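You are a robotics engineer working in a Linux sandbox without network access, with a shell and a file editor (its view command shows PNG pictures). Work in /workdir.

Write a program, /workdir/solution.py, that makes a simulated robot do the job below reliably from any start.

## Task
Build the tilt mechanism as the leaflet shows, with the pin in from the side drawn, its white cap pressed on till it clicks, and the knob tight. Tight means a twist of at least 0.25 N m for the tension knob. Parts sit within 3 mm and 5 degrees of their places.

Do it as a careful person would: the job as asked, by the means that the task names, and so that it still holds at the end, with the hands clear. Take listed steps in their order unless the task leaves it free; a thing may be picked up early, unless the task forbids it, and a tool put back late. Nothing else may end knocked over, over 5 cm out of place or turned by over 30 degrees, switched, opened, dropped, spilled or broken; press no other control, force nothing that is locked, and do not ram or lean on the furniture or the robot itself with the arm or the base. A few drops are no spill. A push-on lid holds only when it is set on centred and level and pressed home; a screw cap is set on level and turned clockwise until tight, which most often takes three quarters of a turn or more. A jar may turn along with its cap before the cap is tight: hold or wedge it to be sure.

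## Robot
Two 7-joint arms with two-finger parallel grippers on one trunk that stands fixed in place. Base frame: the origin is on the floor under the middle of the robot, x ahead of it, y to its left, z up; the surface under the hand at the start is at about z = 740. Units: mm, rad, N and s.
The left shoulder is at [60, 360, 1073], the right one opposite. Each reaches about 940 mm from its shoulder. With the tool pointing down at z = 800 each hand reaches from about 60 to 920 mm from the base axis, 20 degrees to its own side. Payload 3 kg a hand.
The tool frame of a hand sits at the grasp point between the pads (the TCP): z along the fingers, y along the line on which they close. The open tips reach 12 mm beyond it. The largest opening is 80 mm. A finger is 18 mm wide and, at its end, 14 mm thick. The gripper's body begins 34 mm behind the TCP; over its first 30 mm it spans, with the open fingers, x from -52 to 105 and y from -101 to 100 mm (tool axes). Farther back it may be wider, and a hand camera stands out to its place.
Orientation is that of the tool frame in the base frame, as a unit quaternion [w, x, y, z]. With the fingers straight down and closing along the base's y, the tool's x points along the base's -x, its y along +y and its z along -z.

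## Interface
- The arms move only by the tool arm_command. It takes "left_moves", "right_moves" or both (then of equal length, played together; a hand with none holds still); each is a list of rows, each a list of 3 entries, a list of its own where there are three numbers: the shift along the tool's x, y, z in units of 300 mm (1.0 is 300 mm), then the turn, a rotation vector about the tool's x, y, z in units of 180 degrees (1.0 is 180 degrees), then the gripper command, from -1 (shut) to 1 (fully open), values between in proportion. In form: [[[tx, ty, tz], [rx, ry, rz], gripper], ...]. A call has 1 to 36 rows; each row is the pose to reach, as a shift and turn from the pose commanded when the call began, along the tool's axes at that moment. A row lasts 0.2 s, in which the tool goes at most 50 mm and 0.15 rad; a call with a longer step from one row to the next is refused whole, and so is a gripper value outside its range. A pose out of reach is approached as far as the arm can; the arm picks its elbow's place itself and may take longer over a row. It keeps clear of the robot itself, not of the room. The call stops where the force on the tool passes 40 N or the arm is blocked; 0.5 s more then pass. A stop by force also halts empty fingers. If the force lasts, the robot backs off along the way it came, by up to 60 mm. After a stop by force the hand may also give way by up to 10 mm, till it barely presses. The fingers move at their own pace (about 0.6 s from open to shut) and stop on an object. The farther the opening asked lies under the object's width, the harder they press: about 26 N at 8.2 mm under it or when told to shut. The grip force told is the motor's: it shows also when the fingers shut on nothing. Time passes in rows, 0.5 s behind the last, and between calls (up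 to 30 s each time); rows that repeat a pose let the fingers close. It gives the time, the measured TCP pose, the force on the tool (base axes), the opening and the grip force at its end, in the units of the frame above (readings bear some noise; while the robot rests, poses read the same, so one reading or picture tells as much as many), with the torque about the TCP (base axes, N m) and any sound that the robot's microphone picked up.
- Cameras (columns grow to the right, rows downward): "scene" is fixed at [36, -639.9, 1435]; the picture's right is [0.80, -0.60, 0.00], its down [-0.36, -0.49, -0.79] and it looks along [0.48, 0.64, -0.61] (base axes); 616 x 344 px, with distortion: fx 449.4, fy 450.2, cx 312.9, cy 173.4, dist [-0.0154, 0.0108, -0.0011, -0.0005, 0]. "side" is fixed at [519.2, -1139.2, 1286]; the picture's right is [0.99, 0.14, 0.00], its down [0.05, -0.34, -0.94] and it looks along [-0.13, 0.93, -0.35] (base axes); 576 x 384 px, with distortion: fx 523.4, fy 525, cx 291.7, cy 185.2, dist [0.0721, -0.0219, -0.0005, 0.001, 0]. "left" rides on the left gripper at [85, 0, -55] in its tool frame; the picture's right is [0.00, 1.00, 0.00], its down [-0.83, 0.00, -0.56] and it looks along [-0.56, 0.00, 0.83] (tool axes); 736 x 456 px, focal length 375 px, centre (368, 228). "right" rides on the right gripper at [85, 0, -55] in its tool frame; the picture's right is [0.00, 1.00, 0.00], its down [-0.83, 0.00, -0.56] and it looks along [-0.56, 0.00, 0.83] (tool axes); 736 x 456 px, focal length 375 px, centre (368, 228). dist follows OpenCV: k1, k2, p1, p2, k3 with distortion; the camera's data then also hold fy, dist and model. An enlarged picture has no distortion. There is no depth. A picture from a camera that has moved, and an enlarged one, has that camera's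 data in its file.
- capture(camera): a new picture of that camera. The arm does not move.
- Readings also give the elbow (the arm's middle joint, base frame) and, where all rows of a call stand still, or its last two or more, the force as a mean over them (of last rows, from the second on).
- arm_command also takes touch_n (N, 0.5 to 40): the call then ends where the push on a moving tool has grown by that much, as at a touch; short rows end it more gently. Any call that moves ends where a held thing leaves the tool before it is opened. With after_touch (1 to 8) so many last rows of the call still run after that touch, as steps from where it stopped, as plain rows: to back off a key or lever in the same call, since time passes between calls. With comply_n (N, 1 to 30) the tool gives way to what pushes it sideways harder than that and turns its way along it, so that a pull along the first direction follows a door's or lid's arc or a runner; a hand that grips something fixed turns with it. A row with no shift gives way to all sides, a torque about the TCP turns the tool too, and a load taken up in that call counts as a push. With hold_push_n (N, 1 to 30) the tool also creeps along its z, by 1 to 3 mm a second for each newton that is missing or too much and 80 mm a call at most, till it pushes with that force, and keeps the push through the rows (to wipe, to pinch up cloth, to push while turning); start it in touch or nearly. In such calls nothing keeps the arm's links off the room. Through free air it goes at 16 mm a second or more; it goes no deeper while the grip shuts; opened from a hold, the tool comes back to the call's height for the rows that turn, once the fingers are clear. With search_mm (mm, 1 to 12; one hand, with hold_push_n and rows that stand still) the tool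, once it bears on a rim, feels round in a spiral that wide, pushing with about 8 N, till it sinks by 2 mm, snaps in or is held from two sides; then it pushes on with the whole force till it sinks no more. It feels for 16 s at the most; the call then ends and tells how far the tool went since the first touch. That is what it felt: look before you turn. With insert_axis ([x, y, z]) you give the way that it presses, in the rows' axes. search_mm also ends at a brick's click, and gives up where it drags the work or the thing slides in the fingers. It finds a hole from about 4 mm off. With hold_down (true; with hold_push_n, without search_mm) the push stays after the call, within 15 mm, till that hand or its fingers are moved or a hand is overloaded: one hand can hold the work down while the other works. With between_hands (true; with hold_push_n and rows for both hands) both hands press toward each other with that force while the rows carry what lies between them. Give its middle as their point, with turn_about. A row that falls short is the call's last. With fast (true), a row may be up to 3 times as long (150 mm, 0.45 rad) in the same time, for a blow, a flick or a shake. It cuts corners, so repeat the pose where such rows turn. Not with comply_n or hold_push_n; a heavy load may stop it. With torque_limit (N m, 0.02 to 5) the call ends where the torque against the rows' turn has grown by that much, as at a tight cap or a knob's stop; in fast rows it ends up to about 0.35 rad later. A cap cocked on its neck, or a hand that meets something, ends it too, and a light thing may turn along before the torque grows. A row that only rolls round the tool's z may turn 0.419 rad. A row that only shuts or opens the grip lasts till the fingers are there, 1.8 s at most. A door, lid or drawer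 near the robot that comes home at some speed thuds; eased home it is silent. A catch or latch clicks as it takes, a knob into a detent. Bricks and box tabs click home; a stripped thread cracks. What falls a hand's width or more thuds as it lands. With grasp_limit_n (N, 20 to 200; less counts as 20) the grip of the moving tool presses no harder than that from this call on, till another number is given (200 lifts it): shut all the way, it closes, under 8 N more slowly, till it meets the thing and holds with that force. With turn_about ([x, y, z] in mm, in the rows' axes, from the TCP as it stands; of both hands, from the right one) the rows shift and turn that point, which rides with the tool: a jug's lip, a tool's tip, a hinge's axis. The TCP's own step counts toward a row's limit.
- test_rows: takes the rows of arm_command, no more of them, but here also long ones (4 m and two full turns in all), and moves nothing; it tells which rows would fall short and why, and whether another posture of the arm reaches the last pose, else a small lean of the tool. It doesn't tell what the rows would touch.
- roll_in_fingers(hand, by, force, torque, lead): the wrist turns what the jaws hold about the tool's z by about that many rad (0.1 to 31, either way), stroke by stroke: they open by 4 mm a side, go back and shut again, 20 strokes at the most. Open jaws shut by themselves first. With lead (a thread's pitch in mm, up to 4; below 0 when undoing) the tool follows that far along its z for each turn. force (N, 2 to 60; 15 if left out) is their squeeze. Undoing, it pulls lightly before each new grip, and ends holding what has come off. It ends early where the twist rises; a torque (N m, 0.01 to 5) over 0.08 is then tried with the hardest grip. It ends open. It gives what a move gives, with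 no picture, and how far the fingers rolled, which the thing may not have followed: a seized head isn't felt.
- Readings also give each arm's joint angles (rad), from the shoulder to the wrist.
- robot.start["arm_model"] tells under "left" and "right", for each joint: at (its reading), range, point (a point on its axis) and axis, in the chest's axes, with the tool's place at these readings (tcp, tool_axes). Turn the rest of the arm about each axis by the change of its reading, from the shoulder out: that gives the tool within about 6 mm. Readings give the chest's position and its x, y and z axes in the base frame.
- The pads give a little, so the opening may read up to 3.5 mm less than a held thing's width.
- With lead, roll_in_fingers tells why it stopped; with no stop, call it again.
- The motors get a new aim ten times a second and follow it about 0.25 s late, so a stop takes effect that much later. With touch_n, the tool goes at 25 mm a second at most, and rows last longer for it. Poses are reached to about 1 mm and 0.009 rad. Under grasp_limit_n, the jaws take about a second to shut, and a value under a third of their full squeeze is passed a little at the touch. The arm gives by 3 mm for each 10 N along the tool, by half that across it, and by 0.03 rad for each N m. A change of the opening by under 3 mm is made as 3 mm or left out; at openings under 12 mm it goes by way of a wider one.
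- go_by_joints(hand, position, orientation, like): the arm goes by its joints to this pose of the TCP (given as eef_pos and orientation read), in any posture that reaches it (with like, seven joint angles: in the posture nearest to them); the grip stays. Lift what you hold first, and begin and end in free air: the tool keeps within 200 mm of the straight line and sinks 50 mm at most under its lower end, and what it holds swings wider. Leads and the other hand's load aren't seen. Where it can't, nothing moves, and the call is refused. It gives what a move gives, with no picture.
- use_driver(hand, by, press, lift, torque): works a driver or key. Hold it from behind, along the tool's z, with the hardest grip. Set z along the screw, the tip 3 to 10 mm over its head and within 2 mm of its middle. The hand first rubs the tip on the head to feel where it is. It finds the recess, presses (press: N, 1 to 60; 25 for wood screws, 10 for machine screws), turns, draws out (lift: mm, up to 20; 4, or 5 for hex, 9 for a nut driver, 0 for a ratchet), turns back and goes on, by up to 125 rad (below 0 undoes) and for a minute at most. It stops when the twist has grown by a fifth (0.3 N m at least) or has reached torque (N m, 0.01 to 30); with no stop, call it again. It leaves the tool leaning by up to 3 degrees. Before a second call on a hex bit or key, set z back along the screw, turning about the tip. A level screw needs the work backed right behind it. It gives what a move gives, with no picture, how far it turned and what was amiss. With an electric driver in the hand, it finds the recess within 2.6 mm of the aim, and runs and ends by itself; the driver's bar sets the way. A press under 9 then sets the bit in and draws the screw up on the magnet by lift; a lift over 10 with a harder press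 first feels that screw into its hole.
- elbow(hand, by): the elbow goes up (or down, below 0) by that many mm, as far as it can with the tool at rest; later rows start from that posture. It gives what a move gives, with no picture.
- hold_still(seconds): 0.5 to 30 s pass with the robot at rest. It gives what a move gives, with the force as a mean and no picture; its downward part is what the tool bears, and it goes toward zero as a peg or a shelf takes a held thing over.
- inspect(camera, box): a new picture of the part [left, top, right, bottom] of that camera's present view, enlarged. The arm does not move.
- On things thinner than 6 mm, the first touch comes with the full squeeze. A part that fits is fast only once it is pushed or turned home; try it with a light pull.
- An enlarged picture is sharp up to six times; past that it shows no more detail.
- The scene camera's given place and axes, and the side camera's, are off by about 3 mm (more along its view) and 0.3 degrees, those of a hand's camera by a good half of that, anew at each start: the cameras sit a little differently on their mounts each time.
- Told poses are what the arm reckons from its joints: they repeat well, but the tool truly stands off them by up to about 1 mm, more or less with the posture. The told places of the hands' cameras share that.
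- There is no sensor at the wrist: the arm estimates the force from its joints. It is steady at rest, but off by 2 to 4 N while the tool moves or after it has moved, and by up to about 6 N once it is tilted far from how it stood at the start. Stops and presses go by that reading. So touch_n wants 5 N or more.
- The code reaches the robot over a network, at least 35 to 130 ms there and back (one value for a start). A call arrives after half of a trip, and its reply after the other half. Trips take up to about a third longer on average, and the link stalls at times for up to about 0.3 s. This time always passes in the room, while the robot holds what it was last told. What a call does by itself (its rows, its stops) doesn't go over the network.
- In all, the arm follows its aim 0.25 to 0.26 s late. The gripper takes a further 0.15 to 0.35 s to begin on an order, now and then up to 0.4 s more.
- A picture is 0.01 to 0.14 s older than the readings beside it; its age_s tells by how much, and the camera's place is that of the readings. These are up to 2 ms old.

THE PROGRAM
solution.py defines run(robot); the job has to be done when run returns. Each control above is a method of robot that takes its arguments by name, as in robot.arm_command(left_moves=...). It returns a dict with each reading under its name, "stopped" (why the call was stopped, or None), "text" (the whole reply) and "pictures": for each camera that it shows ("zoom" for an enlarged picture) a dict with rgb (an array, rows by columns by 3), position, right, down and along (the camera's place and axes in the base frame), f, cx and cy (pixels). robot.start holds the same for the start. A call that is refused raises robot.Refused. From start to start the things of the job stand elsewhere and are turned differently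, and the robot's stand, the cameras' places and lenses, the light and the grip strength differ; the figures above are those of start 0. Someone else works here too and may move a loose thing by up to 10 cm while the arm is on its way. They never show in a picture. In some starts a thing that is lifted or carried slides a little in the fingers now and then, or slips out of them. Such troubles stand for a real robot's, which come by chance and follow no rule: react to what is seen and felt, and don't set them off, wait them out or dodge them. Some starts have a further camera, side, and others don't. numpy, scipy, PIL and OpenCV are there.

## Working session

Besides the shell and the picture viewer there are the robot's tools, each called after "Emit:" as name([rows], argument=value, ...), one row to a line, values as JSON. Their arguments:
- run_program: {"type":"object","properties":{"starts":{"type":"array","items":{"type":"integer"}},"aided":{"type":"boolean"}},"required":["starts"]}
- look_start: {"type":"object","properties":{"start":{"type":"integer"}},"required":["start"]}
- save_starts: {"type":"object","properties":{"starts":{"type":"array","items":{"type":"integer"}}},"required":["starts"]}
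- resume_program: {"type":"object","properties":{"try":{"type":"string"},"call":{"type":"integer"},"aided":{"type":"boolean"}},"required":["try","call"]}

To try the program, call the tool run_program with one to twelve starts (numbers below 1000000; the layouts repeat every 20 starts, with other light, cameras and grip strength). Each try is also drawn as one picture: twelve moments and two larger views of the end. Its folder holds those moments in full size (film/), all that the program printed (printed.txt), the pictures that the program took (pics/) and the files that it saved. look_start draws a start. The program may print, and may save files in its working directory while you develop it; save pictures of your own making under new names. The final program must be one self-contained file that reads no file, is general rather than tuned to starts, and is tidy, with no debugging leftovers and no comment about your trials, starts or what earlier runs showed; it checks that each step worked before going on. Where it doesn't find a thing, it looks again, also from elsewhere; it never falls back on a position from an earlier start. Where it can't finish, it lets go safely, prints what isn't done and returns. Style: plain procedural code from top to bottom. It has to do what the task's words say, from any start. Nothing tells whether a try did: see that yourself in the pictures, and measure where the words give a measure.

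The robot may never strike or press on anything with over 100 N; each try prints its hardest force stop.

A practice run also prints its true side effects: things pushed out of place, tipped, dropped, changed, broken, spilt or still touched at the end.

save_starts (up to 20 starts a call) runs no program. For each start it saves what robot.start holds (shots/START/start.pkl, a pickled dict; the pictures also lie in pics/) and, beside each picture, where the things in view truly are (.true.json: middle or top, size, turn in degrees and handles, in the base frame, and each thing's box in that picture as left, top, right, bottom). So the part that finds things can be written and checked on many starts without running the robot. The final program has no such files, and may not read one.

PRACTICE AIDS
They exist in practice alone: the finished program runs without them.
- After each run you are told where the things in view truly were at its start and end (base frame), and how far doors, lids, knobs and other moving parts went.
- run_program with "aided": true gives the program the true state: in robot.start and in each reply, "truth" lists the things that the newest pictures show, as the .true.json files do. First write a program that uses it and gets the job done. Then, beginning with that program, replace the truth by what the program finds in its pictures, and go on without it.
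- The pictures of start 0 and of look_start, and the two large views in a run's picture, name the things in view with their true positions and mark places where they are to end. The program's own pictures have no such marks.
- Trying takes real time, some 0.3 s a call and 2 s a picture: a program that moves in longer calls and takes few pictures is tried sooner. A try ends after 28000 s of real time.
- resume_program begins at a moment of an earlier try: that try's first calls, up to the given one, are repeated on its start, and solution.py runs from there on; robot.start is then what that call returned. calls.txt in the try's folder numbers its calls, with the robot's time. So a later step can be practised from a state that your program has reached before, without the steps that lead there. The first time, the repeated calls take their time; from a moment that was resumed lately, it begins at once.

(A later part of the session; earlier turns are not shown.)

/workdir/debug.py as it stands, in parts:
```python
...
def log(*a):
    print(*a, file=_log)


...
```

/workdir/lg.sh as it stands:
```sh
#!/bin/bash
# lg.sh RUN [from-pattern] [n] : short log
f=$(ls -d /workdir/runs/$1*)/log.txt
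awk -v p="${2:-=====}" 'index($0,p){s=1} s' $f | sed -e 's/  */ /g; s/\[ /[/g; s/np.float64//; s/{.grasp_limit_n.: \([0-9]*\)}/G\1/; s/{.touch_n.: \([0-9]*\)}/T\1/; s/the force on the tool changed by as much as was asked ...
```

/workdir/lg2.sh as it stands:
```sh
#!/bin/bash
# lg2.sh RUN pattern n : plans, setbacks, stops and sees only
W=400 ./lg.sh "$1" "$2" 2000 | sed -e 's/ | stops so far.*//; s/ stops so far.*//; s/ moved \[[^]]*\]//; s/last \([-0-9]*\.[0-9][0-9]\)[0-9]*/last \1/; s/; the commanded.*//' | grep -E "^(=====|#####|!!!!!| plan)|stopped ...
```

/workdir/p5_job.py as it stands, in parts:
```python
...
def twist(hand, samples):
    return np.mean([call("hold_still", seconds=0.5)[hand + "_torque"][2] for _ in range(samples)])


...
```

View /workdir/runs/030_start312/film.png

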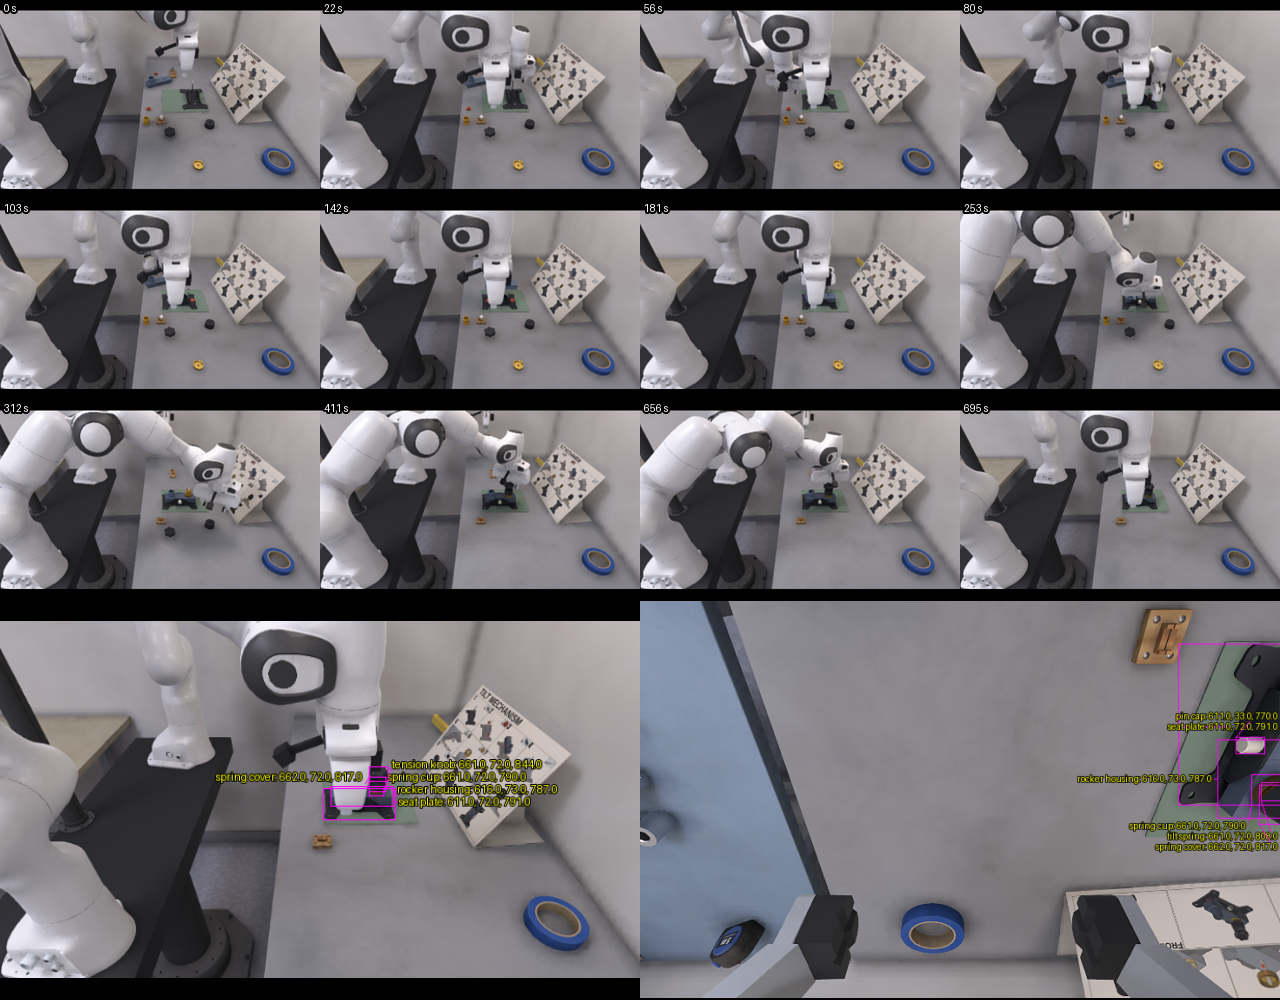

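```bash
cd /workdir && cat > kl.py <<'E'
"""kl.py RUN [pattern] : compact log, hold_still lines collapsed to their Mz"""
import sys, re, glob
f = glob.glob(f'/workdir/runs/{sys.argv[1]}*/log.txt')[0]
pat = sys.argv[2] if len(sys.argv) > 2 else '===== the knob'
skip = int(sys.argv[3]) if len(sys.argv) > 3 else 0
n = int(sys.argv[4]) if len(sys.argv) > 4 else 200
L = open(f).read(); L = L[L.index(pat):].split('\n')
out, mz = [], []
for l in L:
    l = re.sub(r' +', ' ', l).replace('[ ', '[')
    if 'hold_still' in l:
        mz.append(float(re.search(r'Mz ([-\d.]+)', l).group(1))); continue
    if mz: out.append('     Mz ' + ' '.join('%.2f' % m for m in mz)); mz = []
    l = re.sub(r' q \[[^]]*\] Ey [-\d]+', '', l)
    l = re.sub(r'stops so far: \d+, the hardest at \d+ N( \| )?', '', l)
    l = re.sub(r"\{'grasp_limit_n': (\d+)\}", r'G\1', l); l = re.sub(r"\{'touch_n': (\d+)\}", r'T\1', l)
    l = re.sub(r"\{'hold_push_n': (\d+)\}", r'P\1', l); l = re.sub(r"\{'by': ([\d.]{1,4}).*?\}", r'by \1', l)
    l = re.sub(r'the force on the tool changed by as much.*', 'TOUCH', l); l = re.sub(r'the force on the tool passed its limit.*', 'FORCE STOP', l)
    l = re.sub(r' moved \[[^]]*\]', '', l)
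    out.append(l[:200])
print('\n'.join(out[skip:skip + n]))
E
python kl.py 030_start309 "===== the knob" 20 75
```

```text
 [298 t=370] r roll_in_fingers [641.6 90.6 859.5] yaw 60 F [-0.2 -1. -0.9] Mz -0.08 o 68.5 g 0.1 by 6.28 fingers rolled: 6.283 | strokes: 4
 [299 t=371] r 2 [641.6 90.7 859.6] yaw 60 F [-0.3 -0.9 -0.9] Mz -0.08 o 68.5 g 0.1 G200 
 see 096 r plate 0.78 at [591.8 90.34 741.45] yaw -0.1 
 see 097 r knob 0.71 0.71/293 0.39/293 0.33/294 at [641.49 90.85 835.01] yaw 59.9 [49.69 0.57 93.55 -0.36 -0.08 59.93]
 [302 t=374] r 9 [641.5 91.5 859.6] yaw 120 F [-0.5 0.5 -1.5] Mz 0.05 o 68.5 g 0.1 T12 
 [303 t=430] r roll_in_fingers [641.7 90.6 855.7] yaw -77 F [-1.3 -0.2 -1.1] Mz 0.04 o 68.5 g 0.3 by 16.0 fingers rolled: 16.005 | strokes: 6
 [304 t=431] r 2 [641.7 90.6 855.6] yaw -77 F [-1.3 -0.1 -1.1] Mz 0.04 o 68.5 g 0.1 G200 
 see 098 r plate 0.84 at [592.22 90.32 741.97] yaw 0.0 
 see 099 r knob 0.66 0.66/293 0.64/293 0.31/292 at [642.52 90.66 832.01] yaw -77.4 [50.3 0.32 90.04 -0.34 -0.08 -77.48]
 [307 t=435] r 14 [642.2 90.6 855.7] yaw 24 F [-0.6 -1.1 -1. ] Mz -0.01 o 68.5 g 0.1 T12 
 [308 t=438] r 11 [643.1 91.3 855.5] yaw 103 F [-1. 0.7 0.5] Mz 0.03 o 68.5 g 0.0 T12 
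 [309 t=491] r roll_in_fingers [641.8 90.8 852.3] yaw -7 F [-1.4 0. -0.1] Mz 0.05 o 68.5 g 0.0 by 14.7 fingers rolled: 11.711 | strokes: 6 | stopped: the twist at the wrist rose to the torque asked fo
 [310 t=492] r 2 [641.8 90.8 852.3] yaw -7 F [-1.3 0.1 -0.1] Mz 0.06 o 68.5 g 0.0 G200 
 see 100 r plate 0.89 at [591.98 90.36 742.03] yaw -0.1 
 see 101 r knob 0.72 0.72/293 0.31/300 0.29/300 at [641.99 90.83 829.42] yaw -7.9 [50.01 0.57 87.39 -0.43 -0.09 -7.81]
 [313 t=496] r 14 [642. 91. 853.] yaw 91 F [0.3 1.3 -0.3] Mz 0.14 o 68.5 g 0.1 T12 
 [314 t=497] r 3 [642.7 90.5 853.9] yaw 112 F [-1.6 -0.4 0.7] Mz 0.02 o 68.5 g 0.1 T12 
     Mz 0.02 0.01 0.01 0.02
 [319 t=503] r 2 [642.5 90.6 853.7] yaw 112 F [-1.9 -0.3 0.9] Mz 0.02 o 49.6 g 0.1 G200 
 [320 t=504] r 2 [642.2 90.5 853.7] yaw 112 F [-0.1 1.9 0.4] Mz 0.13 o 45.4 g 18.6 G20 
 [321 t=506] r 2 [642.2 90.4 853.6] yaw 112 F [-3.7 -1.5 2. ] Mz 0.35 o 45.4 g 23.9 G200 
 [322 t=507] r 6 [641.8 90.7 853.4] yaw 105 F [-7. -6.5 22.1] Mz 0.31 o 45.4 g 23.3 P22 
     Mz 0.28 0.16 0.19 0.14
 [327 t=513] r 6 [641.8 90.8 852.9] yaw 96 F [-9. -8.6 22.6] Mz 0.48 o 45.4 g 24.1 P22 
     Mz 0.36 0.35 0.33 0.37
 [332 t=519] r 6 [641.9 90.7 852.4] yaw 87 F [-7.6 -5.6 21.2] Mz 0.6 o 45.4 g 24.1 P22 
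     Mz 0.39 0.41 0.73 0.27
 [337 t=525] r 6 [641.8 90.8 852.3] yaw 79 F [-10.1 -7.8 20.3] Mz 0.83 o 45.4 g 23.8 P22 
     Mz 0.37 0.71 -0.18 0.77
 [342 t=531] r 6 [641.9 91. 852.3] yaw 70 F [-8. -6.4 21.7] Mz 0.69 o 45.4 g 23.9 P22 
     Mz 0.49 0.66 0.79 0.00 0.74 0.58 0.07 0.92 0.08 0.16 0.84 0.41 0.01 0.28 0.47 0.00
 [359 t=550] r 6 [642.4 91.3 852.1] yaw 62 F [-7.2 -6.5 22.3] Mz 1.17 o 45.4 g 24.5 P22 
     Mz 1.05 1.11 0.97 0.85 0.80 0.51 -0.19 -0.12 -0.04 0.69 0.57 0.69 0.23 0.32 0.61 0.65
 [376 t=568] r 6 [642.8 91.6 852.1] yaw 54 F [-6.6 -5.7 22.2] Mz 1.04 o 45.4 g 23.7 P22 
     Mz 0.55 0.68 1.01 0.97 0.81 0.40 0.28 -0.03 -0.23 0.40 0.37 0.82 0.79 0.26 -0.34 -0.22
 [393 t=586] r 6 [643.1 92.1 852.2] yaw 46 F [-4.8 -1.6 21.4] Mz 1.34 o 45.8 g 23.8 P22 
     Mz 0.25 0.18 0.63 0.98 0.32 -0.28 0.49 0.77 -0.03 0.12 0.89 0.32 0.18 0.82 -0.01 -0.19
 [410 t=605] r 6 [644.7 93.6 851.5] yaw 37 F [2.1 0.8 20.2] Mz 0.84 o 48.0 g 24.0 P22 
     Mz 0.64 0.46 0.79 0.73 0.71 0.17 0.39 0.17 0.19 0.12 0.12 0.28 0.55 0.55 0.08 0.07
 [427 t=623] r 2 [644.7 93.3 850.9] yaw 36 F [0. 0. 0.2] Mz -0.1 o 68.2 g 0.0 G200 
 see 102 r plate 0.85 at [592.68 90.9 741.67] yaw -0.4 
 see 103 r knob 0.70 0.70/293 0.68/292 0.27/302 at [642.29 91. 829.41] yaw 44.5 [49.61 0.43 87.74 -0.46 -0.08 44.83]
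 [430 t=626] r 10 [639.4 88.3 840.3] yaw 103 F [-0.3 -0.6 1.4] Mz -0.08 o 68.2 g 0.1 T12 
 [431 t=628] r 1 [642.5 91.6 853.6] yaw 104 F [-1.2 2.1 -1.7] Mz -0.15 o 68.2 g 0.0 T12 
     Mz -0.15 -0.15 -0.15 -0.15
 [436 t=633] r 2 [642.5 91.5 853.4] yaw 104 F [-1.1 2.2 -1.6] Mz -0.15 o 50.2 g 0.0 G200 
 [437 t=635] r 2 [642.3 91.4 853.4] yaw 104 F [-1.9 2.5 -1.3] Mz -0.13 o 45.4 g 18.8 G20 
 [438 t=636] r 2 [642.3 91.4 853.3] yaw 105 F [0.9 3.7 -1.4] Mz -0.52 o 45.4 g 24.1 G200 
 [439 t=637] r 6 [642.4 91.4 850.8] yaw 98 F [-10.1 -7.2 18.5] Mz 0.94 o 47.4 g 23.8 P22 
     Mz 0.97 0.91 0.52 0.49 0.61 0.59 0.49 0.28 0.35 0.10 0.22 0.48 0.08 0.48 0.36 0.14
 [456 t=656] r 6 [642.5 93.2 847.9] yaw 89 F [-5.4 -3.6 19.1] Mz 0.77 o 49.9 g 24.1 P22 
     Mz 0.87 0.73 0.33 0.26 0.18 0.45 0.63 0.36 0.11 0.42 0.18 0.15 0.06 0.29 0.52 0.53
 [473 t=674] r 6 [643.3 94.8 845.4] yaw 80 F [-2.3 1.8 18.1] Mz 0.71 o 51.5 g 24.1 P22 
     Mz 0.59 0.72 0.45 0.48 0.38 0.32 0.68 0.61 0.23 0.08 0.14 0.06 0.22 0.40 0.04 -0.03
 [490 t=693] r 6 [643.7 93.9 841.8] yaw 71 F [-3.8 -1.3 20.2] Mz 0.79 o 52.2 g 24.2 P22 
     Mz 0.70 0.51 0.36 0.59 0.28 0.54 0.34 0.36 0.39 0.35 0.09 0.04 0.47 0.20 0.25 0.21
 [507 t=711] r 6 [644.3 93.7 838.3] yaw 62 F [-5.5 -0.6 19. ] Mz 0.46 o 51.5 g 23.8 P22 
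     Mz 0.32 0.26 0.27 0.17
 [512 t=717] r 6 [644.7 93.9 833.8] yaw 54 F [-1. 1.4 1.4] Mz 0.05 o 43.8 g 23.6 P22 stopped in row 6 (right hand): FORCE STOP
     Mz 0.08 0.07 0.08 0.08
 [517 t=723] r 6 [646.6 95.3 832. ] yaw 45 F [-2.5 -1. 18.1] Mz 0.02 o 43.5 g 22.6 P22 
     Mz 0.01 0.02 0.01 0.01
 [522 t=729] r 6 [647.5 95.4 828.6] yaw 37 F [0.6 -2.5 18.4] Mz 0.58 o 43.5 g 23.3 P22 
     Mz 0.55 0.51 0.51 0.48 0.47 0.45 0.42 0.41 0.41 0.39 0.37 0.37 0.36 0.34 0.33 0.33
 [539 t=747] r 6 [649.1 95.2 825.7] yaw 29 F [4.6 -1.9 19.4] Mz 0.59 o 45.1 g 24.5 P22 
     Mz 0.58 0.55 0.51 0.50 0.48 0.46 0.45 0.44 0.41 0.40 0.39 0.37 0.37 0.34 0.34 0.33
 [556 t=766] r 2 [649. 95. 825.6] yaw 28 F [0.1 -1.9 0.6] Mz 0.11 o 68.2 g 0.0 G200 
 see 104 r plate 0.90 at [592.36 91.8 741.62] yaw -0.5 
 see 105 r knob 0.67 0.67/83 0.30/115 0.29/92 at [642.26 92.01 829.23] yaw 40.9 [49.89 0.61 87.61 -0.29 -0.19 41.36]
 [559 t=767] r 10 [646.2 94.7 823.5] yaw 34 F [-2. -1.2 0.5] Mz 0.19 o 68.2 g 0.1 T12 stopped in row 3 (right hand): TOUCH
!!!!! SETBACK the right hand was stopped: stopped in row 3 (right hand): TOUCH
 [560 t=768] l 2 [539.3 471.1 1050. ] yaw 0 F [-0.1 0.3 -0.6] Mz 0.0 o 44.2 g 0.1 G200 
 [561 t=769] l 2 [539.3 471.1 1050. ] yaw 0 F [-0.1 0.2 -0.6] Mz 0.01 o 80.0 g 0.1 G200 
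 [562 t=771] r 2 [646.2 94.8 823.6] yaw 34 F [-1.7 -0.9 -0.3] Mz 0.19 o 72.0 g 0.0 G200 
 [563 t=772] r 2 [646.5 94.8 882.8] yaw 34 F [-0.2 0.5 -1.7] Mz -0.07 o 72.0 g 0.0 
```

```bash
cd /workdir && for s in 301 303 304 305 307 308 310 311 312; do echo "--- $s"; python kl.py 030_start$s "===== the knob" 0 400 | awk '/twist at the wrist rose/{s=1} s' | grep -E "P22|^     Mz|roll_in|see .* (knob|plate)|FORCE" | sed -e 's/ 0\.[0-9]*\/[0-9]*//g; s/ at \[[^]]*\]//; s/ | stopped: the twist.*/ TW/; s/roll_in_fingers/roll/; s/ g [0-9.]*//' | cut -c1-130 | head -${N:-16}; done
```

```text
--- 301
 [287 t=476] r roll [641.1 91. 854. ] yaw -8 F [0.8 -0.6 0.2] Mz -0.1 o 68.5 by 14.8 fingers rolled: 11.729 | strokes: 6 TW
 see 094 r plate 0.89 yaw -0.4 
 see 095 r knob 0.74 yaw -8.3 [50.09 -0.2 87.32 0.01 -0.05 -7.85]
     Mz -0.32 -0.32 -0.32 -0.32
 [300 t=492] r 6 [640.5 90.4 854.9] yaw 103 F [-8.6 -8.8 18.3] Mz 0.14 o 45.4 P22 
     Mz -0.04 -0.10 0.10 0.23
 [305 t=498] r 6 [640.6 90.5 854.6] yaw 95 F [-9.9 -10.4 21.2] Mz -0.09 o 45.4 P22 
     Mz -0.20 -0.19 0.13 -0.20
 [310 t=504] r 6 [641. 90.8 854.5] yaw 87 F [-10.5 -10.8 22.1] Mz 0.12 o 45.4 P22 
     Mz 0.21 0.06 0.04 -0.32
 [315 t=509] r 6 [641.1 90.9 854.2] yaw 79 F [-12.8 -11.3 21.3] Mz 0.89 o 45.4 P22 
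     Mz 0.84 0.43 0.30 0.44 0.09 0.64 0.04 0.52 0.58 0.56 0.52 0.59 0.07 -0.37 0.40 0.27
--- 303
 [305 t=500] r roll [680.2 39.4 856.4] yaw -21 F [0.4 0.9 0.6] Mz 0.05 o 68.4 by 15.3 fingers rolled: 11.711 | strokes: 6 TW
 see 097 r plate 0.87 yaw -0.5 
 see 098 r knob 0.72 yaw 39.0 [49.94 -0.08 87.38 -0.07 -0.15 39.51]
     Mz 0.23 0.22 0.21 0.21
 [318 t=516] r 6 [679.1 39.5 856. ] yaw 91 F [-13.6 -8.6 24. ] Mz 0.3 o 45.2 P22 
     Mz -0.48 0.12 -0.24 -0.17
 [323 t=522] r 6 [679.2 39.5 855.7] yaw 83 F [-16.2 -7.9 24.4] Mz 0.73 o 45.2 P22 
     Mz -0.09 0.69 -0.23 0.73
 [328 t=528] r 6 [679.2 39.6 855.4] yaw 74 F [-11.6 -6.1 20.4] Mz 0.62 o 45.2 P22 
     Mz 0.29 -0.01 -0.18 0.60
 [333 t=534] r 6 [679.5 39.9 855. ] yaw 66 F [-13.3 -7. 25.9] Mz 1.12 o 45.2 P22 
     Mz 0.43 0.97 -0.09 0.81
 [338 t=540] r 6 [679.8 40.1 854.6] yaw 58 F [-9.7 -4.3 21.3] Mz 1.16 o 45.2 P22 
     Mz 0.30 0.75 0.95 0.18
 [343 t=546] r 6 [679.8 40.4 854.4] yaw 50 F [-7.1 -4.5 20.4] Mz 1.31 o 45.2 P22 
     Mz 1.06 0.65 1.34 0.28 0.77 0.31 1.55 0.69 1.33 -0.60 0.19 1.02 -0.69 0.56 0.94 0.05
--- 304
 [288 t=470] r roll [637.6 102.5 856.2] yaw -9 F [-0.7 -0.7 0.1] Mz -0.1 o 68.5 by 13.5 fingers rolled: 11.554 | strokes: 6 TW
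 see 095 r plate 0.84 yaw -0.8 
 see 096 r knob 0.71 yaw -9.8 [50.08 -0.14 87.33 0.03 -0.05 -9.02]
     Mz 0.04 0.03 0.04 0.03
 [301 t=486] r 6 [637.7 102.3 854.7] yaw 102 F [-9.5 -8.6 19.8] Mz 0.52 o 45.3 P22 
     Mz 0.28 0.41 0.53 0.39
 [306 t=492] r 6 [637.5 102.3 854.1] yaw 94 F [-6.3 -6.7 20.2] Mz 0.33 o 45.3 P22 
     Mz 0.32 0.08 0.10 -0.08
 [311 t=498] r 6 [637.6 102.4 853.9] yaw 86 F [-7.9 -7.7 22.7] Mz 0.49 o 45.3 P22 
     Mz 0.42 0.09 0.26 0.37
 [316 t=504] r 6 [637.8 102.7 853.6] yaw 77 F [-8.3 -9.2 23.6] Mz 0.68 o 45.3 P22 
     Mz 0.13 0.65 -0.23 0.69
 [321 t=510] r 6 [638. 102.8 853.5] yaw 68 F [-8.3 -8.4 22.5] Mz 0.96 o 45.3 P22 
     Mz 0.93 0.86 1.04 0.64 0.69 -0.11 -0.54 0.00 0.87 0.51 -0.13 -0.05 -0.47 0.17 0.88 0.49
 [338 t=528] r 6 [638.2 103.3 853.4] yaw 60 F [-7.9 -5.5 22.4] Mz 1.17 o 45.3 P22 
     Mz 1.08 -0.15 0.43 0.97 0.09 -0.23 0.82 -0.10 -0.28 0.38 0.87 0.31 -0.45 0.75 0.69 0.02
--- 305
 [305 t=495] r roll [683.2 40.8 854.9] yaw -7 F [0.5 -0.8 1.3] Mz 0.23 o 68.4 by 14.1 fingers rolled: 11.729 | strokes: 6 TW
 see 099 r plate 0.87 yaw 0.2 
 see 100 r knob 0.74 yaw -6.8 [50.3 -0.02 87.18 -0.13 0.18 -6.99]
     Mz 0.15 0.15 0.15 0.15
 [318 t=511] r 6 [683.2 40.6 854.6] yaw 105 F [-5.2 -6. 17.8] Mz 0.11 o 45.1 P22 
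     Mz 0.39 0.40 0.28 0.03
 [323 t=517] r 6 [683.2 40.6 854.2] yaw 97 F [-5.3 -4.9 20.4] Mz 0.46 o 45.1 P22 
     Mz 0.25 0.44 0.47 0.46
 [328 t=523] r 6 [683.1 40.7 853.8] yaw 89 F [-5.6 -6.9 22.1] Mz 0.62 o 45.1 P22 
     Mz 0.37 0.47 0.27 0.72
 [333 t=529] r 6 [683.1 41. 853. ] yaw 80 F [-3.8 -5.8 18.4] Mz -0.02 o 45.1 P22 
     Mz 0.40 0.49 0.88 0.88 0.72 0.80 0.75 0.44 0.50 0.00 0.26 -0.16 0.00 -0.40 0.22 -0.11
 [350 t=547] r 6 [683.4 41.5 853. ] yaw 71 F [-7.2 -3.2 21.1] Mz 0.77 o 45.1 P22 
     Mz -0.65 -0.60 -0.32 -0.42
 [355 t=553] r 6 [683.5 41.5 853. ] yaw 63 F [-6. -3.4 18.3] Mz 0.44 o 45.1 P22 
     Mz 1.09 0.47 -0.18 0.04
--- 307
 [327 t=556] r roll [671.8 92. 855.8] yaw -8 F [-0.6 0.2 -3.6] Mz 0.12 o 68.4 by 14.7 fingers rolled: 11.554 | strokes: 6 TW
 see 098 r plate 0.84 yaw -0.1 
 see 099 r knob 0.72 yaw -9.0 [49.45 -0.11 87.63 0.08 -0.46 -8.9 ]
     Mz 0.09 0.09 0.09 0.09
 [340 t=572] r 6 [671.1 91.3 855. ] yaw 103 F [-12.4 -7.1 19.3] Mz 0.47 o 45.2 P22 
     Mz 0.46 0.23 -0.12 -0.14
 [345 t=579] r 6 [671.2 91.3 854.5] yaw 95 F [-11.9 -7.6 19.3] Mz 0.41 o 45.2 P22 
     Mz 0.30 0.54 -0.19 0.36
 [350 t=585] r 6 [671.5 91.7 854. ] yaw 86 F [-10.7 -8. 21.8] Mz 0.27 o 45.2 P22 
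     Mz 0.65 0.63 0.62 0.65 0.22 0.73 0.37 0.24 0.76 -0.36 -0.41 0.64 0.36 0.68 0.22 0.46
 [367 t=604] r 6 [671.6 92.2 853.4] yaw 77 F [-8.1 -8.4 24.4] Mz -0.03 o 45.2 P22 
     Mz 0.84 0.92 -0.05 -0.56
 [372 t=610] r 6 [671.7 92.5 853.4] yaw 69 F [-7.2 -8.9 21.6] Mz 0.11 o 45.2 P22 
     Mz -0.22 0.55 -0.65 0.76
 [377 t=616] r 6 [672.3 92.8 853.5] yaw 61 F [-9.3 -6.3 24.5] Mz 1.06 o 45.2 P22 
     Mz 1.11 0.35 -0.21 -0.47
--- 308
 [299 t=485] r roll [688.8 -10.8 853.9] yaw -9 F [0.9 0.5 -0.7] Mz -0.1 o 68.5 by 15.1 fingers rolled: 11.903 | strokes: 6 TW
 see 099 r plate 0.83 yaw -0.5 
 see 100 r knob 0.69 yaw -9.3 [50.06 -0.06 87.4 0.02 -0.09 -8.82]
     Mz -0.06 -0.07 -0.06 -0.06
 [312 t=501] r 6 [688.9 -10.8 854.4] yaw 103 F [-9.2 -4.7 24.2] Mz 0.4 o 45.1 P22 
     Mz 0.13 0.14 0.16 0.01
 [317 t=507] r 6 [689. -10.6 854. ] yaw 94 F [-9.1 -10.1 23.8] Mz 0.4 o 45.1 P22 
     Mz 0.08 0.05 0.14 0.23
 [322 t=513] r 6 [689.1 -10.5 853.2] yaw 86 F [-9.9 -6.1 20.5] Mz 0.4 o 45.1 P22 
     Mz 0.26 0.28 0.17 0.09
 [327 t=519] r 6 [689.2 -10.4 853.2] yaw 77 F [-5.8 -6.2 18.9] Mz -0.18 o 45.1 P22 
     Mz 0.00 0.09 -0.02 0.28
 [332 t=526] r 6 [689.3 -10.2 853.2] yaw 69 F [-8.3 -3.7 20.8] Mz 0.55 o 45.1 P22 
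     Mz 0.74 -0.10 0.72 -0.02
 [337 t=532] r 6 [689.5 -10.1 853.2] yaw 60 F [-6.9 -7.6 23.4] Mz 0.27 o 45.1 P22 
     Mz 0.23 0.96 0.93 0.63 0.58 0.71 0.72 0.73 -0.31 -0.11 -0.39 0.71 0.05 0.13 0.79 -0.22
--- 310
 [315 t=504] l roll [692.2 92.5 855.6] yaw -134 F [0.6 0. 0.3] Mz 0.07 o 68.6 by 15.9 fingers rolled: 11.99 | strokes: 6 TW
 see 100 l plate 0.79 yaw 0.1 
 see 101 l knob 0.71 yaw -134.2 [49.96 0.11 87.58 -0.23 -0.04 -134.33]
     Mz 0.09 0.09 0.08 0.09
 [328 t=521] l 6 [693. 92.5 854.5] yaw -22 F [-6. 5.8 21.1] Mz 0.58 o 45.4 P22 
     Mz 0.34 0.28 0.23 0.26
 [333 t=527] l 6 [693.3 92.4 854.4] yaw -30 F [-5.8 5.5 22.3] Mz 0.64 o 45.4 P22 
     Mz 0.55 0.52 0.48 0.39
 [338 t=533] l 6 [693.5 92.3 853.8] yaw -39 F [-5.3 5.4 22.3] Mz 0.82 o 45.4 P22 
     Mz 0.40 0.36 0.22 0.39
 [343 t=539] l 6 [693.6 92.1 853.4] yaw -47 F [-4.7 5.3 19.8] Mz 0.8 o 45.4 P22 
     Mz 0.83 0.49 -0.05 0.81
 [348 t=545] l 6 [693.5 92. 853.2] yaw -56 F [-7.6 4.4 22.6] Mz 0.68 o 45.6 P22 
     Mz 0.13 0.96 0.24 0.08
 [353 t=552] l 6 [693.7 91.6 853.2] yaw -64 F [-5.7 5.9 22.7] Mz 1.23 o 45.6 P22 
     Mz 1.08 0.94 0.21 0.72 0.12 0.05 0.81 0.06 0.75 0.34 0.06 0.69 0.33 0.86 0.94 0.71
--- 311
 [361 t=580] r roll [538.6 35.3 854.4] yaw -9 F [0.2 0.3 -1.5] Mz 0.03 o 68.4 by 14.6 fingers rolled: 11.903 | strokes: 6 TW
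 see 115 r plate 0.83 yaw -0.4 
 see 116 r knob 0.72 yaw -9.5 [50.22 -0.06 87.27 0.03 0.12 -9.14]
     Mz -0.02 -0.02 -0.02 -0.02
 [374 t=597] r 6 [538.7 35.6 855.1] yaw 103 F [-4.1 -5.8 19.7] Mz 0.29 o 45.2 P22 
     Mz 0.26 0.47 0.36 0.21
 [379 t=603] r 6 [538.8 35.7 854.8] yaw 94 F [-7.5 -9.3 23.9] Mz 0.61 o 45.2 P22 
     Mz 0.07 0.58 -0.02 -0.16
 [384 t=609] r 6 [538.8 35.8 854.6] yaw 86 F [-9.2 -9.7 24.5] Mz 0.7 o 45.2 P22 
     Mz 0.08 0.47 -0.04 0.12
 [389 t=615] r 6 [538.9 35.9 854.4] yaw 77 F [-6.6 -5.7 20.1] Mz 0.9 o 45.2 P22 
     Mz 0.88 0.05 0.74 -0.16
 [394 t=621] r 6 [539. 35.7 853.7] yaw 69 F [-6.9 -5.8 23.9] Mz 0.92 o 45.2 P22 
     Mz 0.76 0.17 0.40 0.08
 [399 t=627] r 6 [539.3 36. 853.4] yaw 61 F [-5.2 -7.5 20.9] Mz 0.7 o 45.2 P22 
     Mz 0.91 0.99 -0.29 1.14 -0.20 -0.38 0.28 0.86 -0.04 0.68 0.89 0.80 0.95 -0.08 -0.46 -0.18
--- 312
 [319 t=532] r roll [660.8 71.8 855.6] yaw -7 F [-0.4 -1.7 -0.3] Mz -0.01 o 68.4 by 15.2 fingers rolled: 11.729 | strokes: 6 TW
 see 101 r plate 0.86 yaw -0.2 
 see 102 r knob 0.71 yaw -7.0 [49.94 0.05 87.35 0.04 -0.06 -6.8 ]
     Mz 0.07 0.07 0.07 0.07
 [333 t=550] r 6 [660.8 71.5 855. ] yaw 105 F [-5.8 -8.6 22.5] Mz 0.2 o 45.2 P22 
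     Mz 0.15 0.05 0.00 -0.11
 [338 t=556] r 6 [660.7 71.6 854.5] yaw 96 F [-5.6 -9.6 20.8] Mz 0.5 o 45.2 P22 
     Mz 0.31 0.27 0.27 0.23
 [343 t=563] r 6 [660.7 71.7 854. ] yaw 88 F [-7.6 -9.3 22.2] Mz 0.57 o 45.6 P22 
     Mz 0.42 0.35 0.28 0.30
 [348 t=569] r 6 [660.7 71.9 853.4] yaw 80 F [-6.5 -9. 21.7] Mz 0.75 o 45.6 P22 
     Mz 0.71 0.01 0.65 0.48
 [353 t=575] r 6 [660.7 72.1 853.3] yaw 71 F [-6.7 -8. 20.3] Mz 0.14 o 45.6 P22 
     Mz -0.06 -0.01 -0.05 0.30
 [358 t=582] r 6 [660.8 72.2 853.3] yaw 63 F [-6. -4.9 20.4] Mz 0.65 o 45.2 P22 
     Mz 0.80 0.35 -0.01 0.56
```

```bash
cd /workdir && python kl.py 030_start307 "===== finding" 0 2000 | grep -B3 -A1 "FORCE STOP" | cut -c1-150; echo; python kl.py 030_start304 "===== placing" 0 20 | tail -9 | cut -c1-150; echo; ./lg2.sh 030_start312 "===== the first" 14;  ./lg2.sh 030_start312 "===== the cover" 14
```

```text
     Mz -0.22 0.55 -0.65 0.76
 [377 t=616] r 6 [672.3 92.8 853.5] yaw 61 F [-9.3 -6.3 24.5] Mz 1.06 o 45.2 g 43.5 P22 
     Mz 1.11 0.35 -0.21 -0.47
 [382 t=623] r 6 [672.6 93.9 853.4] yaw 53 F [0.4 4.9 -4.1] Mz -0.19 o 45.2 g 43.9 P22 stopped in row 6 (right hand): FORCE STOP
     Mz -0.14 -0.39 -0.18 0.20

 [38 t=33] l 2 [532.8 143.5 776.8] yaw 36 F [2. -1.3 -0.3] Mz 0.21 o 60.1 g 19.0 G20 
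 [39 t=34] l 2 [532.6 143.6 776.7] yaw 37 F [0.1 -1.2 1.2] Mz 0.2 o 60.1 g 31.9 G200 
 [40 t=35] l 1 [532.7 144.4 792.1] yaw 36 F [-0.9 -1. -9.7] Mz 0.11 o 60.1 g 32.0 
 [41 t=37] l 5 [573. 102.6 796.9] yaw 0 F [-0.5 -0.9 -8.6] Mz 0.18 o 60.1 g 31.7 
 see 017 l plate 0.80 at [588.25 102.91 764.2 ] yaw 0.7 
 [43 t=38] l 1 [573.1 102.8 797.6] yaw -0 F [0.2 0.5 -7.8] Mz 0.01 o 60.1 g 32.1 T12 
 [44 t=39] l 5 [573.1 102.6 777. ] yaw -0 F [-1.1 -1.2 0.3] Mz 0.14 o 60.1 g 31.4 T8 stopped in row 5 (left hand): FORCE STOP
 [45 t=41] l 2 [573. 102.7 777.1] yaw -0 F [2.7 -1.6 -1.4] Mz 0.04 o 71.9 g 0.2 G200 
 [46 t=42] l 3 [572.4 102.9 831.9] yaw -0 F [0.4 -0.2 -0.3] Mz 0.15 o 71.9 g 0.1 

===== the first rubber stop after call 48
 plan stop left ready cost 4.35 [436.64 7.74 739.24] up [0. 0. 1.] gap 20.0 tilt 0.18 last None
 see 017 l stop 0.97 at [436.21 6.8 739.9 ] yaw -0.0 
 plan stop left ready cost 4.27 [436.21 6.8 739.9 ] up [0. 0. 1.] gap 20.0 tilt 0.18 last None
 see 018 l stop 0.94 at [436.31 7.39 740.01] yaw -0.0 
 see 019 l plate 0.78 at [610.48 72.07 743.13] yaw 0.1 
 see 020 l stop 0.92 at [687.47 72.8 775.13] yaw 75.3 [76.99 0.6 32. -0.02 0.47 75.2 ]
 [65 t=76] l 2 [690.4 72. 768.4] yaw -15 F [-0.4 -0.5 0.3] o 21.3 g 17.2 T8 stopped in row 2 (left hand): TOUCH
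 see 021 l plate 0.73 at [610.45 72.16 743.14] yaw 0.1 
 see 022 l stop 0.93 at [689.56 72.05 768.63] yaw 75.3 [79.11 -0.23 25.49 3.07 2.75 75.15]
 see 023 l stop 0.87 0.87/149 0.87/147 0.87/147 at [689.53 72.14 768.64] yaw 75.4 [79.08 -0.13 25.5 3.17 2.96 75.23]
 see 024 l stop 0.95 at [689.48 72.15 768.68] yaw 75.4 [79.03 -0.12 25.54 3.12 2.91 75.23]
 see 025 l plate 0.77 at [610.59 72.1 743.3 ] yaw 0.1 
 see 026 l stop 0.97 at [689.36 72.05 768.37] yaw 90.1 [78.77 -0.2 25.07 0.02 -0.34 89.97]
===== the cover after call 254
 plan cover right ready cost 2.15 [745.67 -124.19 739.89] up [0. 0. 1.] gap 20.0 tilt -0.00 last None
 see 084 r cover 0.88 at [746.14 -125.09 740.64] yaw 0.0 
 plan cover right ready cost 2.18 [746.14 -125.09 740.64] up [0. 0. 1.] gap 20.0 tilt -0.00 last None
 see 085 r cover 0.06 at [745.58 -125.53 740.7 ] yaw 0.0 
!!!!! SETBACK the cover is not under the hand
 see 086 l cover 0.96 0.96/209 0.28/287 at [800.71 -142.66 739.66] yaw 0.0 
 plan cover right ready cost 2.98 [800.71 -142.66 739.66] up [0. 0. 1.] gap 20.0 tilt -0.00 last None
 see 087 r cover 0.88 at [801.13 -143.13 740.8 ] yaw 0.0 
 plan cover right ready cost 2.61 [801.13 -143.13 740.8 ] up [0. 0. 1.] gap 20.0 tilt -0.00 last None
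 see 088 r cover 0.97 at [801.27 -143.25 740.37] yaw -0.0 
 see 089 r plate 0.74 at [611.13 72.48 743.22] yaw -0.1 
 see 090 r cover 0.93 at [661.38 72.17 852.29] yaw 14.8 [50.25 -0.18 109.07 0.14 0.22 14.94]
 see 091 r plate 0.74 at [611.45 72.27 743.3 ] yaw -0.2 
```

```bash
cd /workdir && X='^ see.*(stop|knob|spring)' W=150 ./lg2.sh 030_start311 "===== the first" 42; echo ...; X='^ see.*(stop|knob|spring)' W=150 ./lg2.sh 030_start307 "===== the spring" 26
```

```text
===== the first rubber stop after call 46
 plan stop left ready cost 3.86 [390.13 242.31 740.93] up [0. 0. 1.] gap 18.7 tilt 0.18 last None
 see 018 l stop 0.93 at [391.42 243.77 740.82] yaw 0.0 
 plan stop left ready cost 3.91 [391.42 243.77 740.82] up [0. 0. 1.] gap 18.3 tilt 0.18 last None
 see 019 l stop 0.91 at [391.87 243.49 740.58] yaw 0.0 
 see 021 l stop 0.49 at [571.75 36.82 776.17] yaw 59.9 [82.82 0.05 32.33 -0.55 0.62 60.19]
 see 022 l stop 0.83 0.83/95 0.77/95 0.77/95 at [564.85 36.65 751.81] yaw 59.9 [75.92 -0.16 7.97 0.98 1.47 60.19]
 see 023 l stop 0.83 at [563.74 36.62 752.77] yaw 60.0 [74.81 -0.19 8.93 1.79 2.93 60.18]
!!!!! SETBACK the stop has shifted in the fingers
 [64 t=67] l 1 [568.6 36. 796. ] yaw -1 F [-1.7 1.3 -0.8] o 0.4 g 0.1 stopped in row 1 (left hand): the held thing left the tool
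 see 025 l stop 1.00 at [567.89 36.38 747.66] yaw 59.9 [78.53 0.05 3.77 0.06 0.11 60.12]
===== the second rubber stop after call 68
 plan stop left ready cost 3.09 [578.53 250.42 741.02] up [0. 0. 1.] gap 17.2 tilt -0.00 last None
 see 026 l stop 0.90 at [579.58 252.23 740.43] yaw 0.0 
 plan stop left ready cost 3.09 [579.58 252.23 740.43] up [0. 0. 1.] gap 17.2 tilt -0.00 last None
 see 027 l stop 0.95 at [580. 251.24 740.61] yaw 0.0 
 [80 t=87] l 13 [477.5 110.2 804. ] yaw -70 F [-2.1 0.1 -1.8] o 1.1 g 0.1 stopped in row 9 (left hand): the held thing left the tool
!!!!! SETBACK the stop has slipped out of the fingers
 see 029 l stop 0.66 at [508.86 156.14 741.18] yaw -0.0 [18.99 119.56 -2.7 -0.09 0.08 0.24]
 plan stop left ready cost 3.38 [508.86 156.14 741.18] up [0. 0. 1.] gap 20.0 tilt -0.00 last None
 see 030 l stop 0.59 at [510.8 156.96 742.22] yaw -0.0 [20.93 120.38 -1.66 -0.11 0.01 0.24]
 plan stop left ready cost 2.93 [510.8 156.96 742.22] up [0. 0. 1.] gap 20.0 tilt -0.00 last None
 see 031 l stop 0.55 at [510.89 157.18 743.06] yaw -0.0 [21.02 120.6 -0.82 -0.15 0.06 0.24]
 see 033 l stop 0.92 up [0. -0.19 0.98] at [423.01 34.49 773.67] yaw -15.1 [-66.9 -3.18 30.12 -10.81 1.17 -14.86]
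 see 034 l stop 0.86 0.86/187 0.86/186 0.86/186 up [0.01 -0.2 0.98] at [422.92 34.17 773.57] yaw -15.3 [-66.99 -3.5 30.02 -11.24 1.1 -15.06]
 see 035 l stop 0.92 up [0.01 -0.19 0.98] at [423.01 34.27 773.73] yaw -15.3 [-66.9 -3.4 30.19 -11.19 1.19 -15.07]
 see 037 l stop 0.93 at [423.93 36.86 768.66] yaw -15.3 [-66.18 -0.59 24.78 0.33 -0.08 -15.02]
 [114 t=124] l 2 [422.9 36.6 769.6] yaw -90 F [-2.8 1.2 -0.1] o 22.8 g 21.7 T8 stopped in row 2 (left hand): TOUCH
 see 039 l stop 0.92 at [425.7 36.62 810.9 ] yaw 149.4 [-64.13 0.74 67.29 -0.29 0.25 149.74]
 see 041 l stop 0.88 at [423.98 36.14 768.37] yaw 150.0 [-66.03 0.04 24.35 -0.22 -0.06 150.29]
 [126 t=139] l 2 [423.9 36.7 762.8] yaw 75 F [-2.5 2. 5.5] o 23.2 g 20.8 T8 stopped in row 2 (left hand): TOUCH
 see 043 l stop 0.98 at [423.71 35.69 747.95] yaw 149.5 [-66.14 -0.44 4.01 -0.03 0.38 149.8 ]
===== the housing after call 130
 plan housing left ready cost 3.09 [520.39 338.38 740.73] up [-0. 0. 1.] gap 20.0 tilt -0.00 last None
 plan housing left ready cost 2.92 [522.32 338.87 740.48] up [-0. 0. 1.] gap 20.0 tilt -0.00 last None
 [150 t=174] l 9 [443.2 36.8 817.6] yaw -91 F [-1.8 2.3 -1.3] o 36.9 g 37.6 T8 stopped in row 9 (left hand): TOUCH
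 [159 t=189] l 9 [443.7 38.1 817.4] yaw -91 F [-0.9 1.2 -3.5] o 36.9 g 36.9 T8 stopped in row 9 (left hand): TOUCH
===== the pin after call 163
 plan pin left ready cost 2.46 [443.29 382.64 770.03] up [-0. 0. 1.] gap 20.0 tilt -0.33 last None
 see 055 l knob 0.20 0.20/315 0.19/310 0.18/314 at [339.47 -16.47 739.5 ] yaw 14.3 
 plan pin left ready cost 2.39 [444.91 382.04 769.74] up [-0. 0. 1.] gap 20.0 tilt -0.33 last None
===== the cap after call 196
...
===== the spring after call 231
 plan spring right ready cost 1.15 [566.29 -120.21 737.32] up [-0. 0. 1.] gap 20.0 tilt -0.00 last None
 see 070 r spring 0.69 0.69/328 0.54/327 0.51/324 at [569.08 -116.72 738.29] yaw 161.5 
 plan spring right ready cost 1.20 [569.08 -116.72 738.29] up [0. 0. 1.] gap 20.0 tilt -0.00 last None
 see 071 r spring 0.63 at [568.68 -116.84 738.18] yaw 161.9 
 see 073 r spring 0.53 at [669.83 92.31 852.04] yaw 165.5 [48.41 -1.34 109.14 0.86 2.36 165.58]
 see 074 r spring 0.90 0.90/250 0.90/249 0.90/248 at [670.77 93.81 852.94] yaw -106.9 [49.35 0.16 110.04 0.92 0.3 -106.92]
 see 075 r spring 0.90 at [670.76 93.58 853.12] yaw -106.7 [49.34 -0.07 110.22 0.84 0.19 -106.72]
!!!!! SETBACK the spring has shifted in the fingers
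 see 076 r spring 0.91 at [519.93 206.3 760.23] yaw 0.3 
 [254 t=311] r 5 [520.9 204.9 772.3] yaw -178 F [-2.2 0. -2.3] o 31.9 g 16.6 T8 stopped in row 5 (right hand): TOUCH
 plan spring left ready cost 1.25 [520.93 205.46 737.5 ] up [0. 0. 1.] gap 20.0 tilt -0.00 last None
 see 077 l spring 0.84 0.84/344 0.84/344 0.84/341 at [521.65 204.35 739.57] yaw 6.2 
 plan spring left ready cost 0.59 [521.65 204.35 739.57] up [0. 0. 1.] gap 20.0 tilt -0.00 last None
 see 078 l spring 0.87 at [521.66 204.14 739.55] yaw 6.1 
 see 080 l spring 0.90 at [671.63 93.26 851.13] yaw -0.2 [50.61 1.37 108.14 0.1 -0.03 -0.22]
 see 082 l spring 0.83 at [671.57 91.95 787.76] yaw 0.3 [50.51 -0.17 44.53 0.18 0.09 0.2 ]
===== the cover after call 280
 plan cover left ready cost 3.01 [777. -59.94 741.66] up [0. 0. 1.] gap 20.0 tilt -0.30 last None
 plan cover left ready cost 3.00 [774.4 -59.74 739.66] up [0. 0. 1.] gap 20.0 tilt -0.30 last None
===== the knob after call 300
 plan knob right ready cost 1.74 [674.84 -128.55 739.77] up [0. 0. 1.] gap 20.0 tilt -0.00 last None
 see 090 r knob 0.70 0.70/365 0.28/367 0.22/370 at [678.35 -127.46 740.07] yaw 39.3 
 plan knob right ready cost 1.33 [678.35 -127.46 740.07] up [0. 0. 1.] gap 20.0 tilt -0.00 last None
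 see 091 r knob 0.65 at [677.95 -128.1 740.06] yaw 39.3 
 see 093 r knob 0.72 at [671.73 91.39 852.4 ] yaw 60.0 [50.17 -1.84 109.14 0.01 -0.41 60.01]
```

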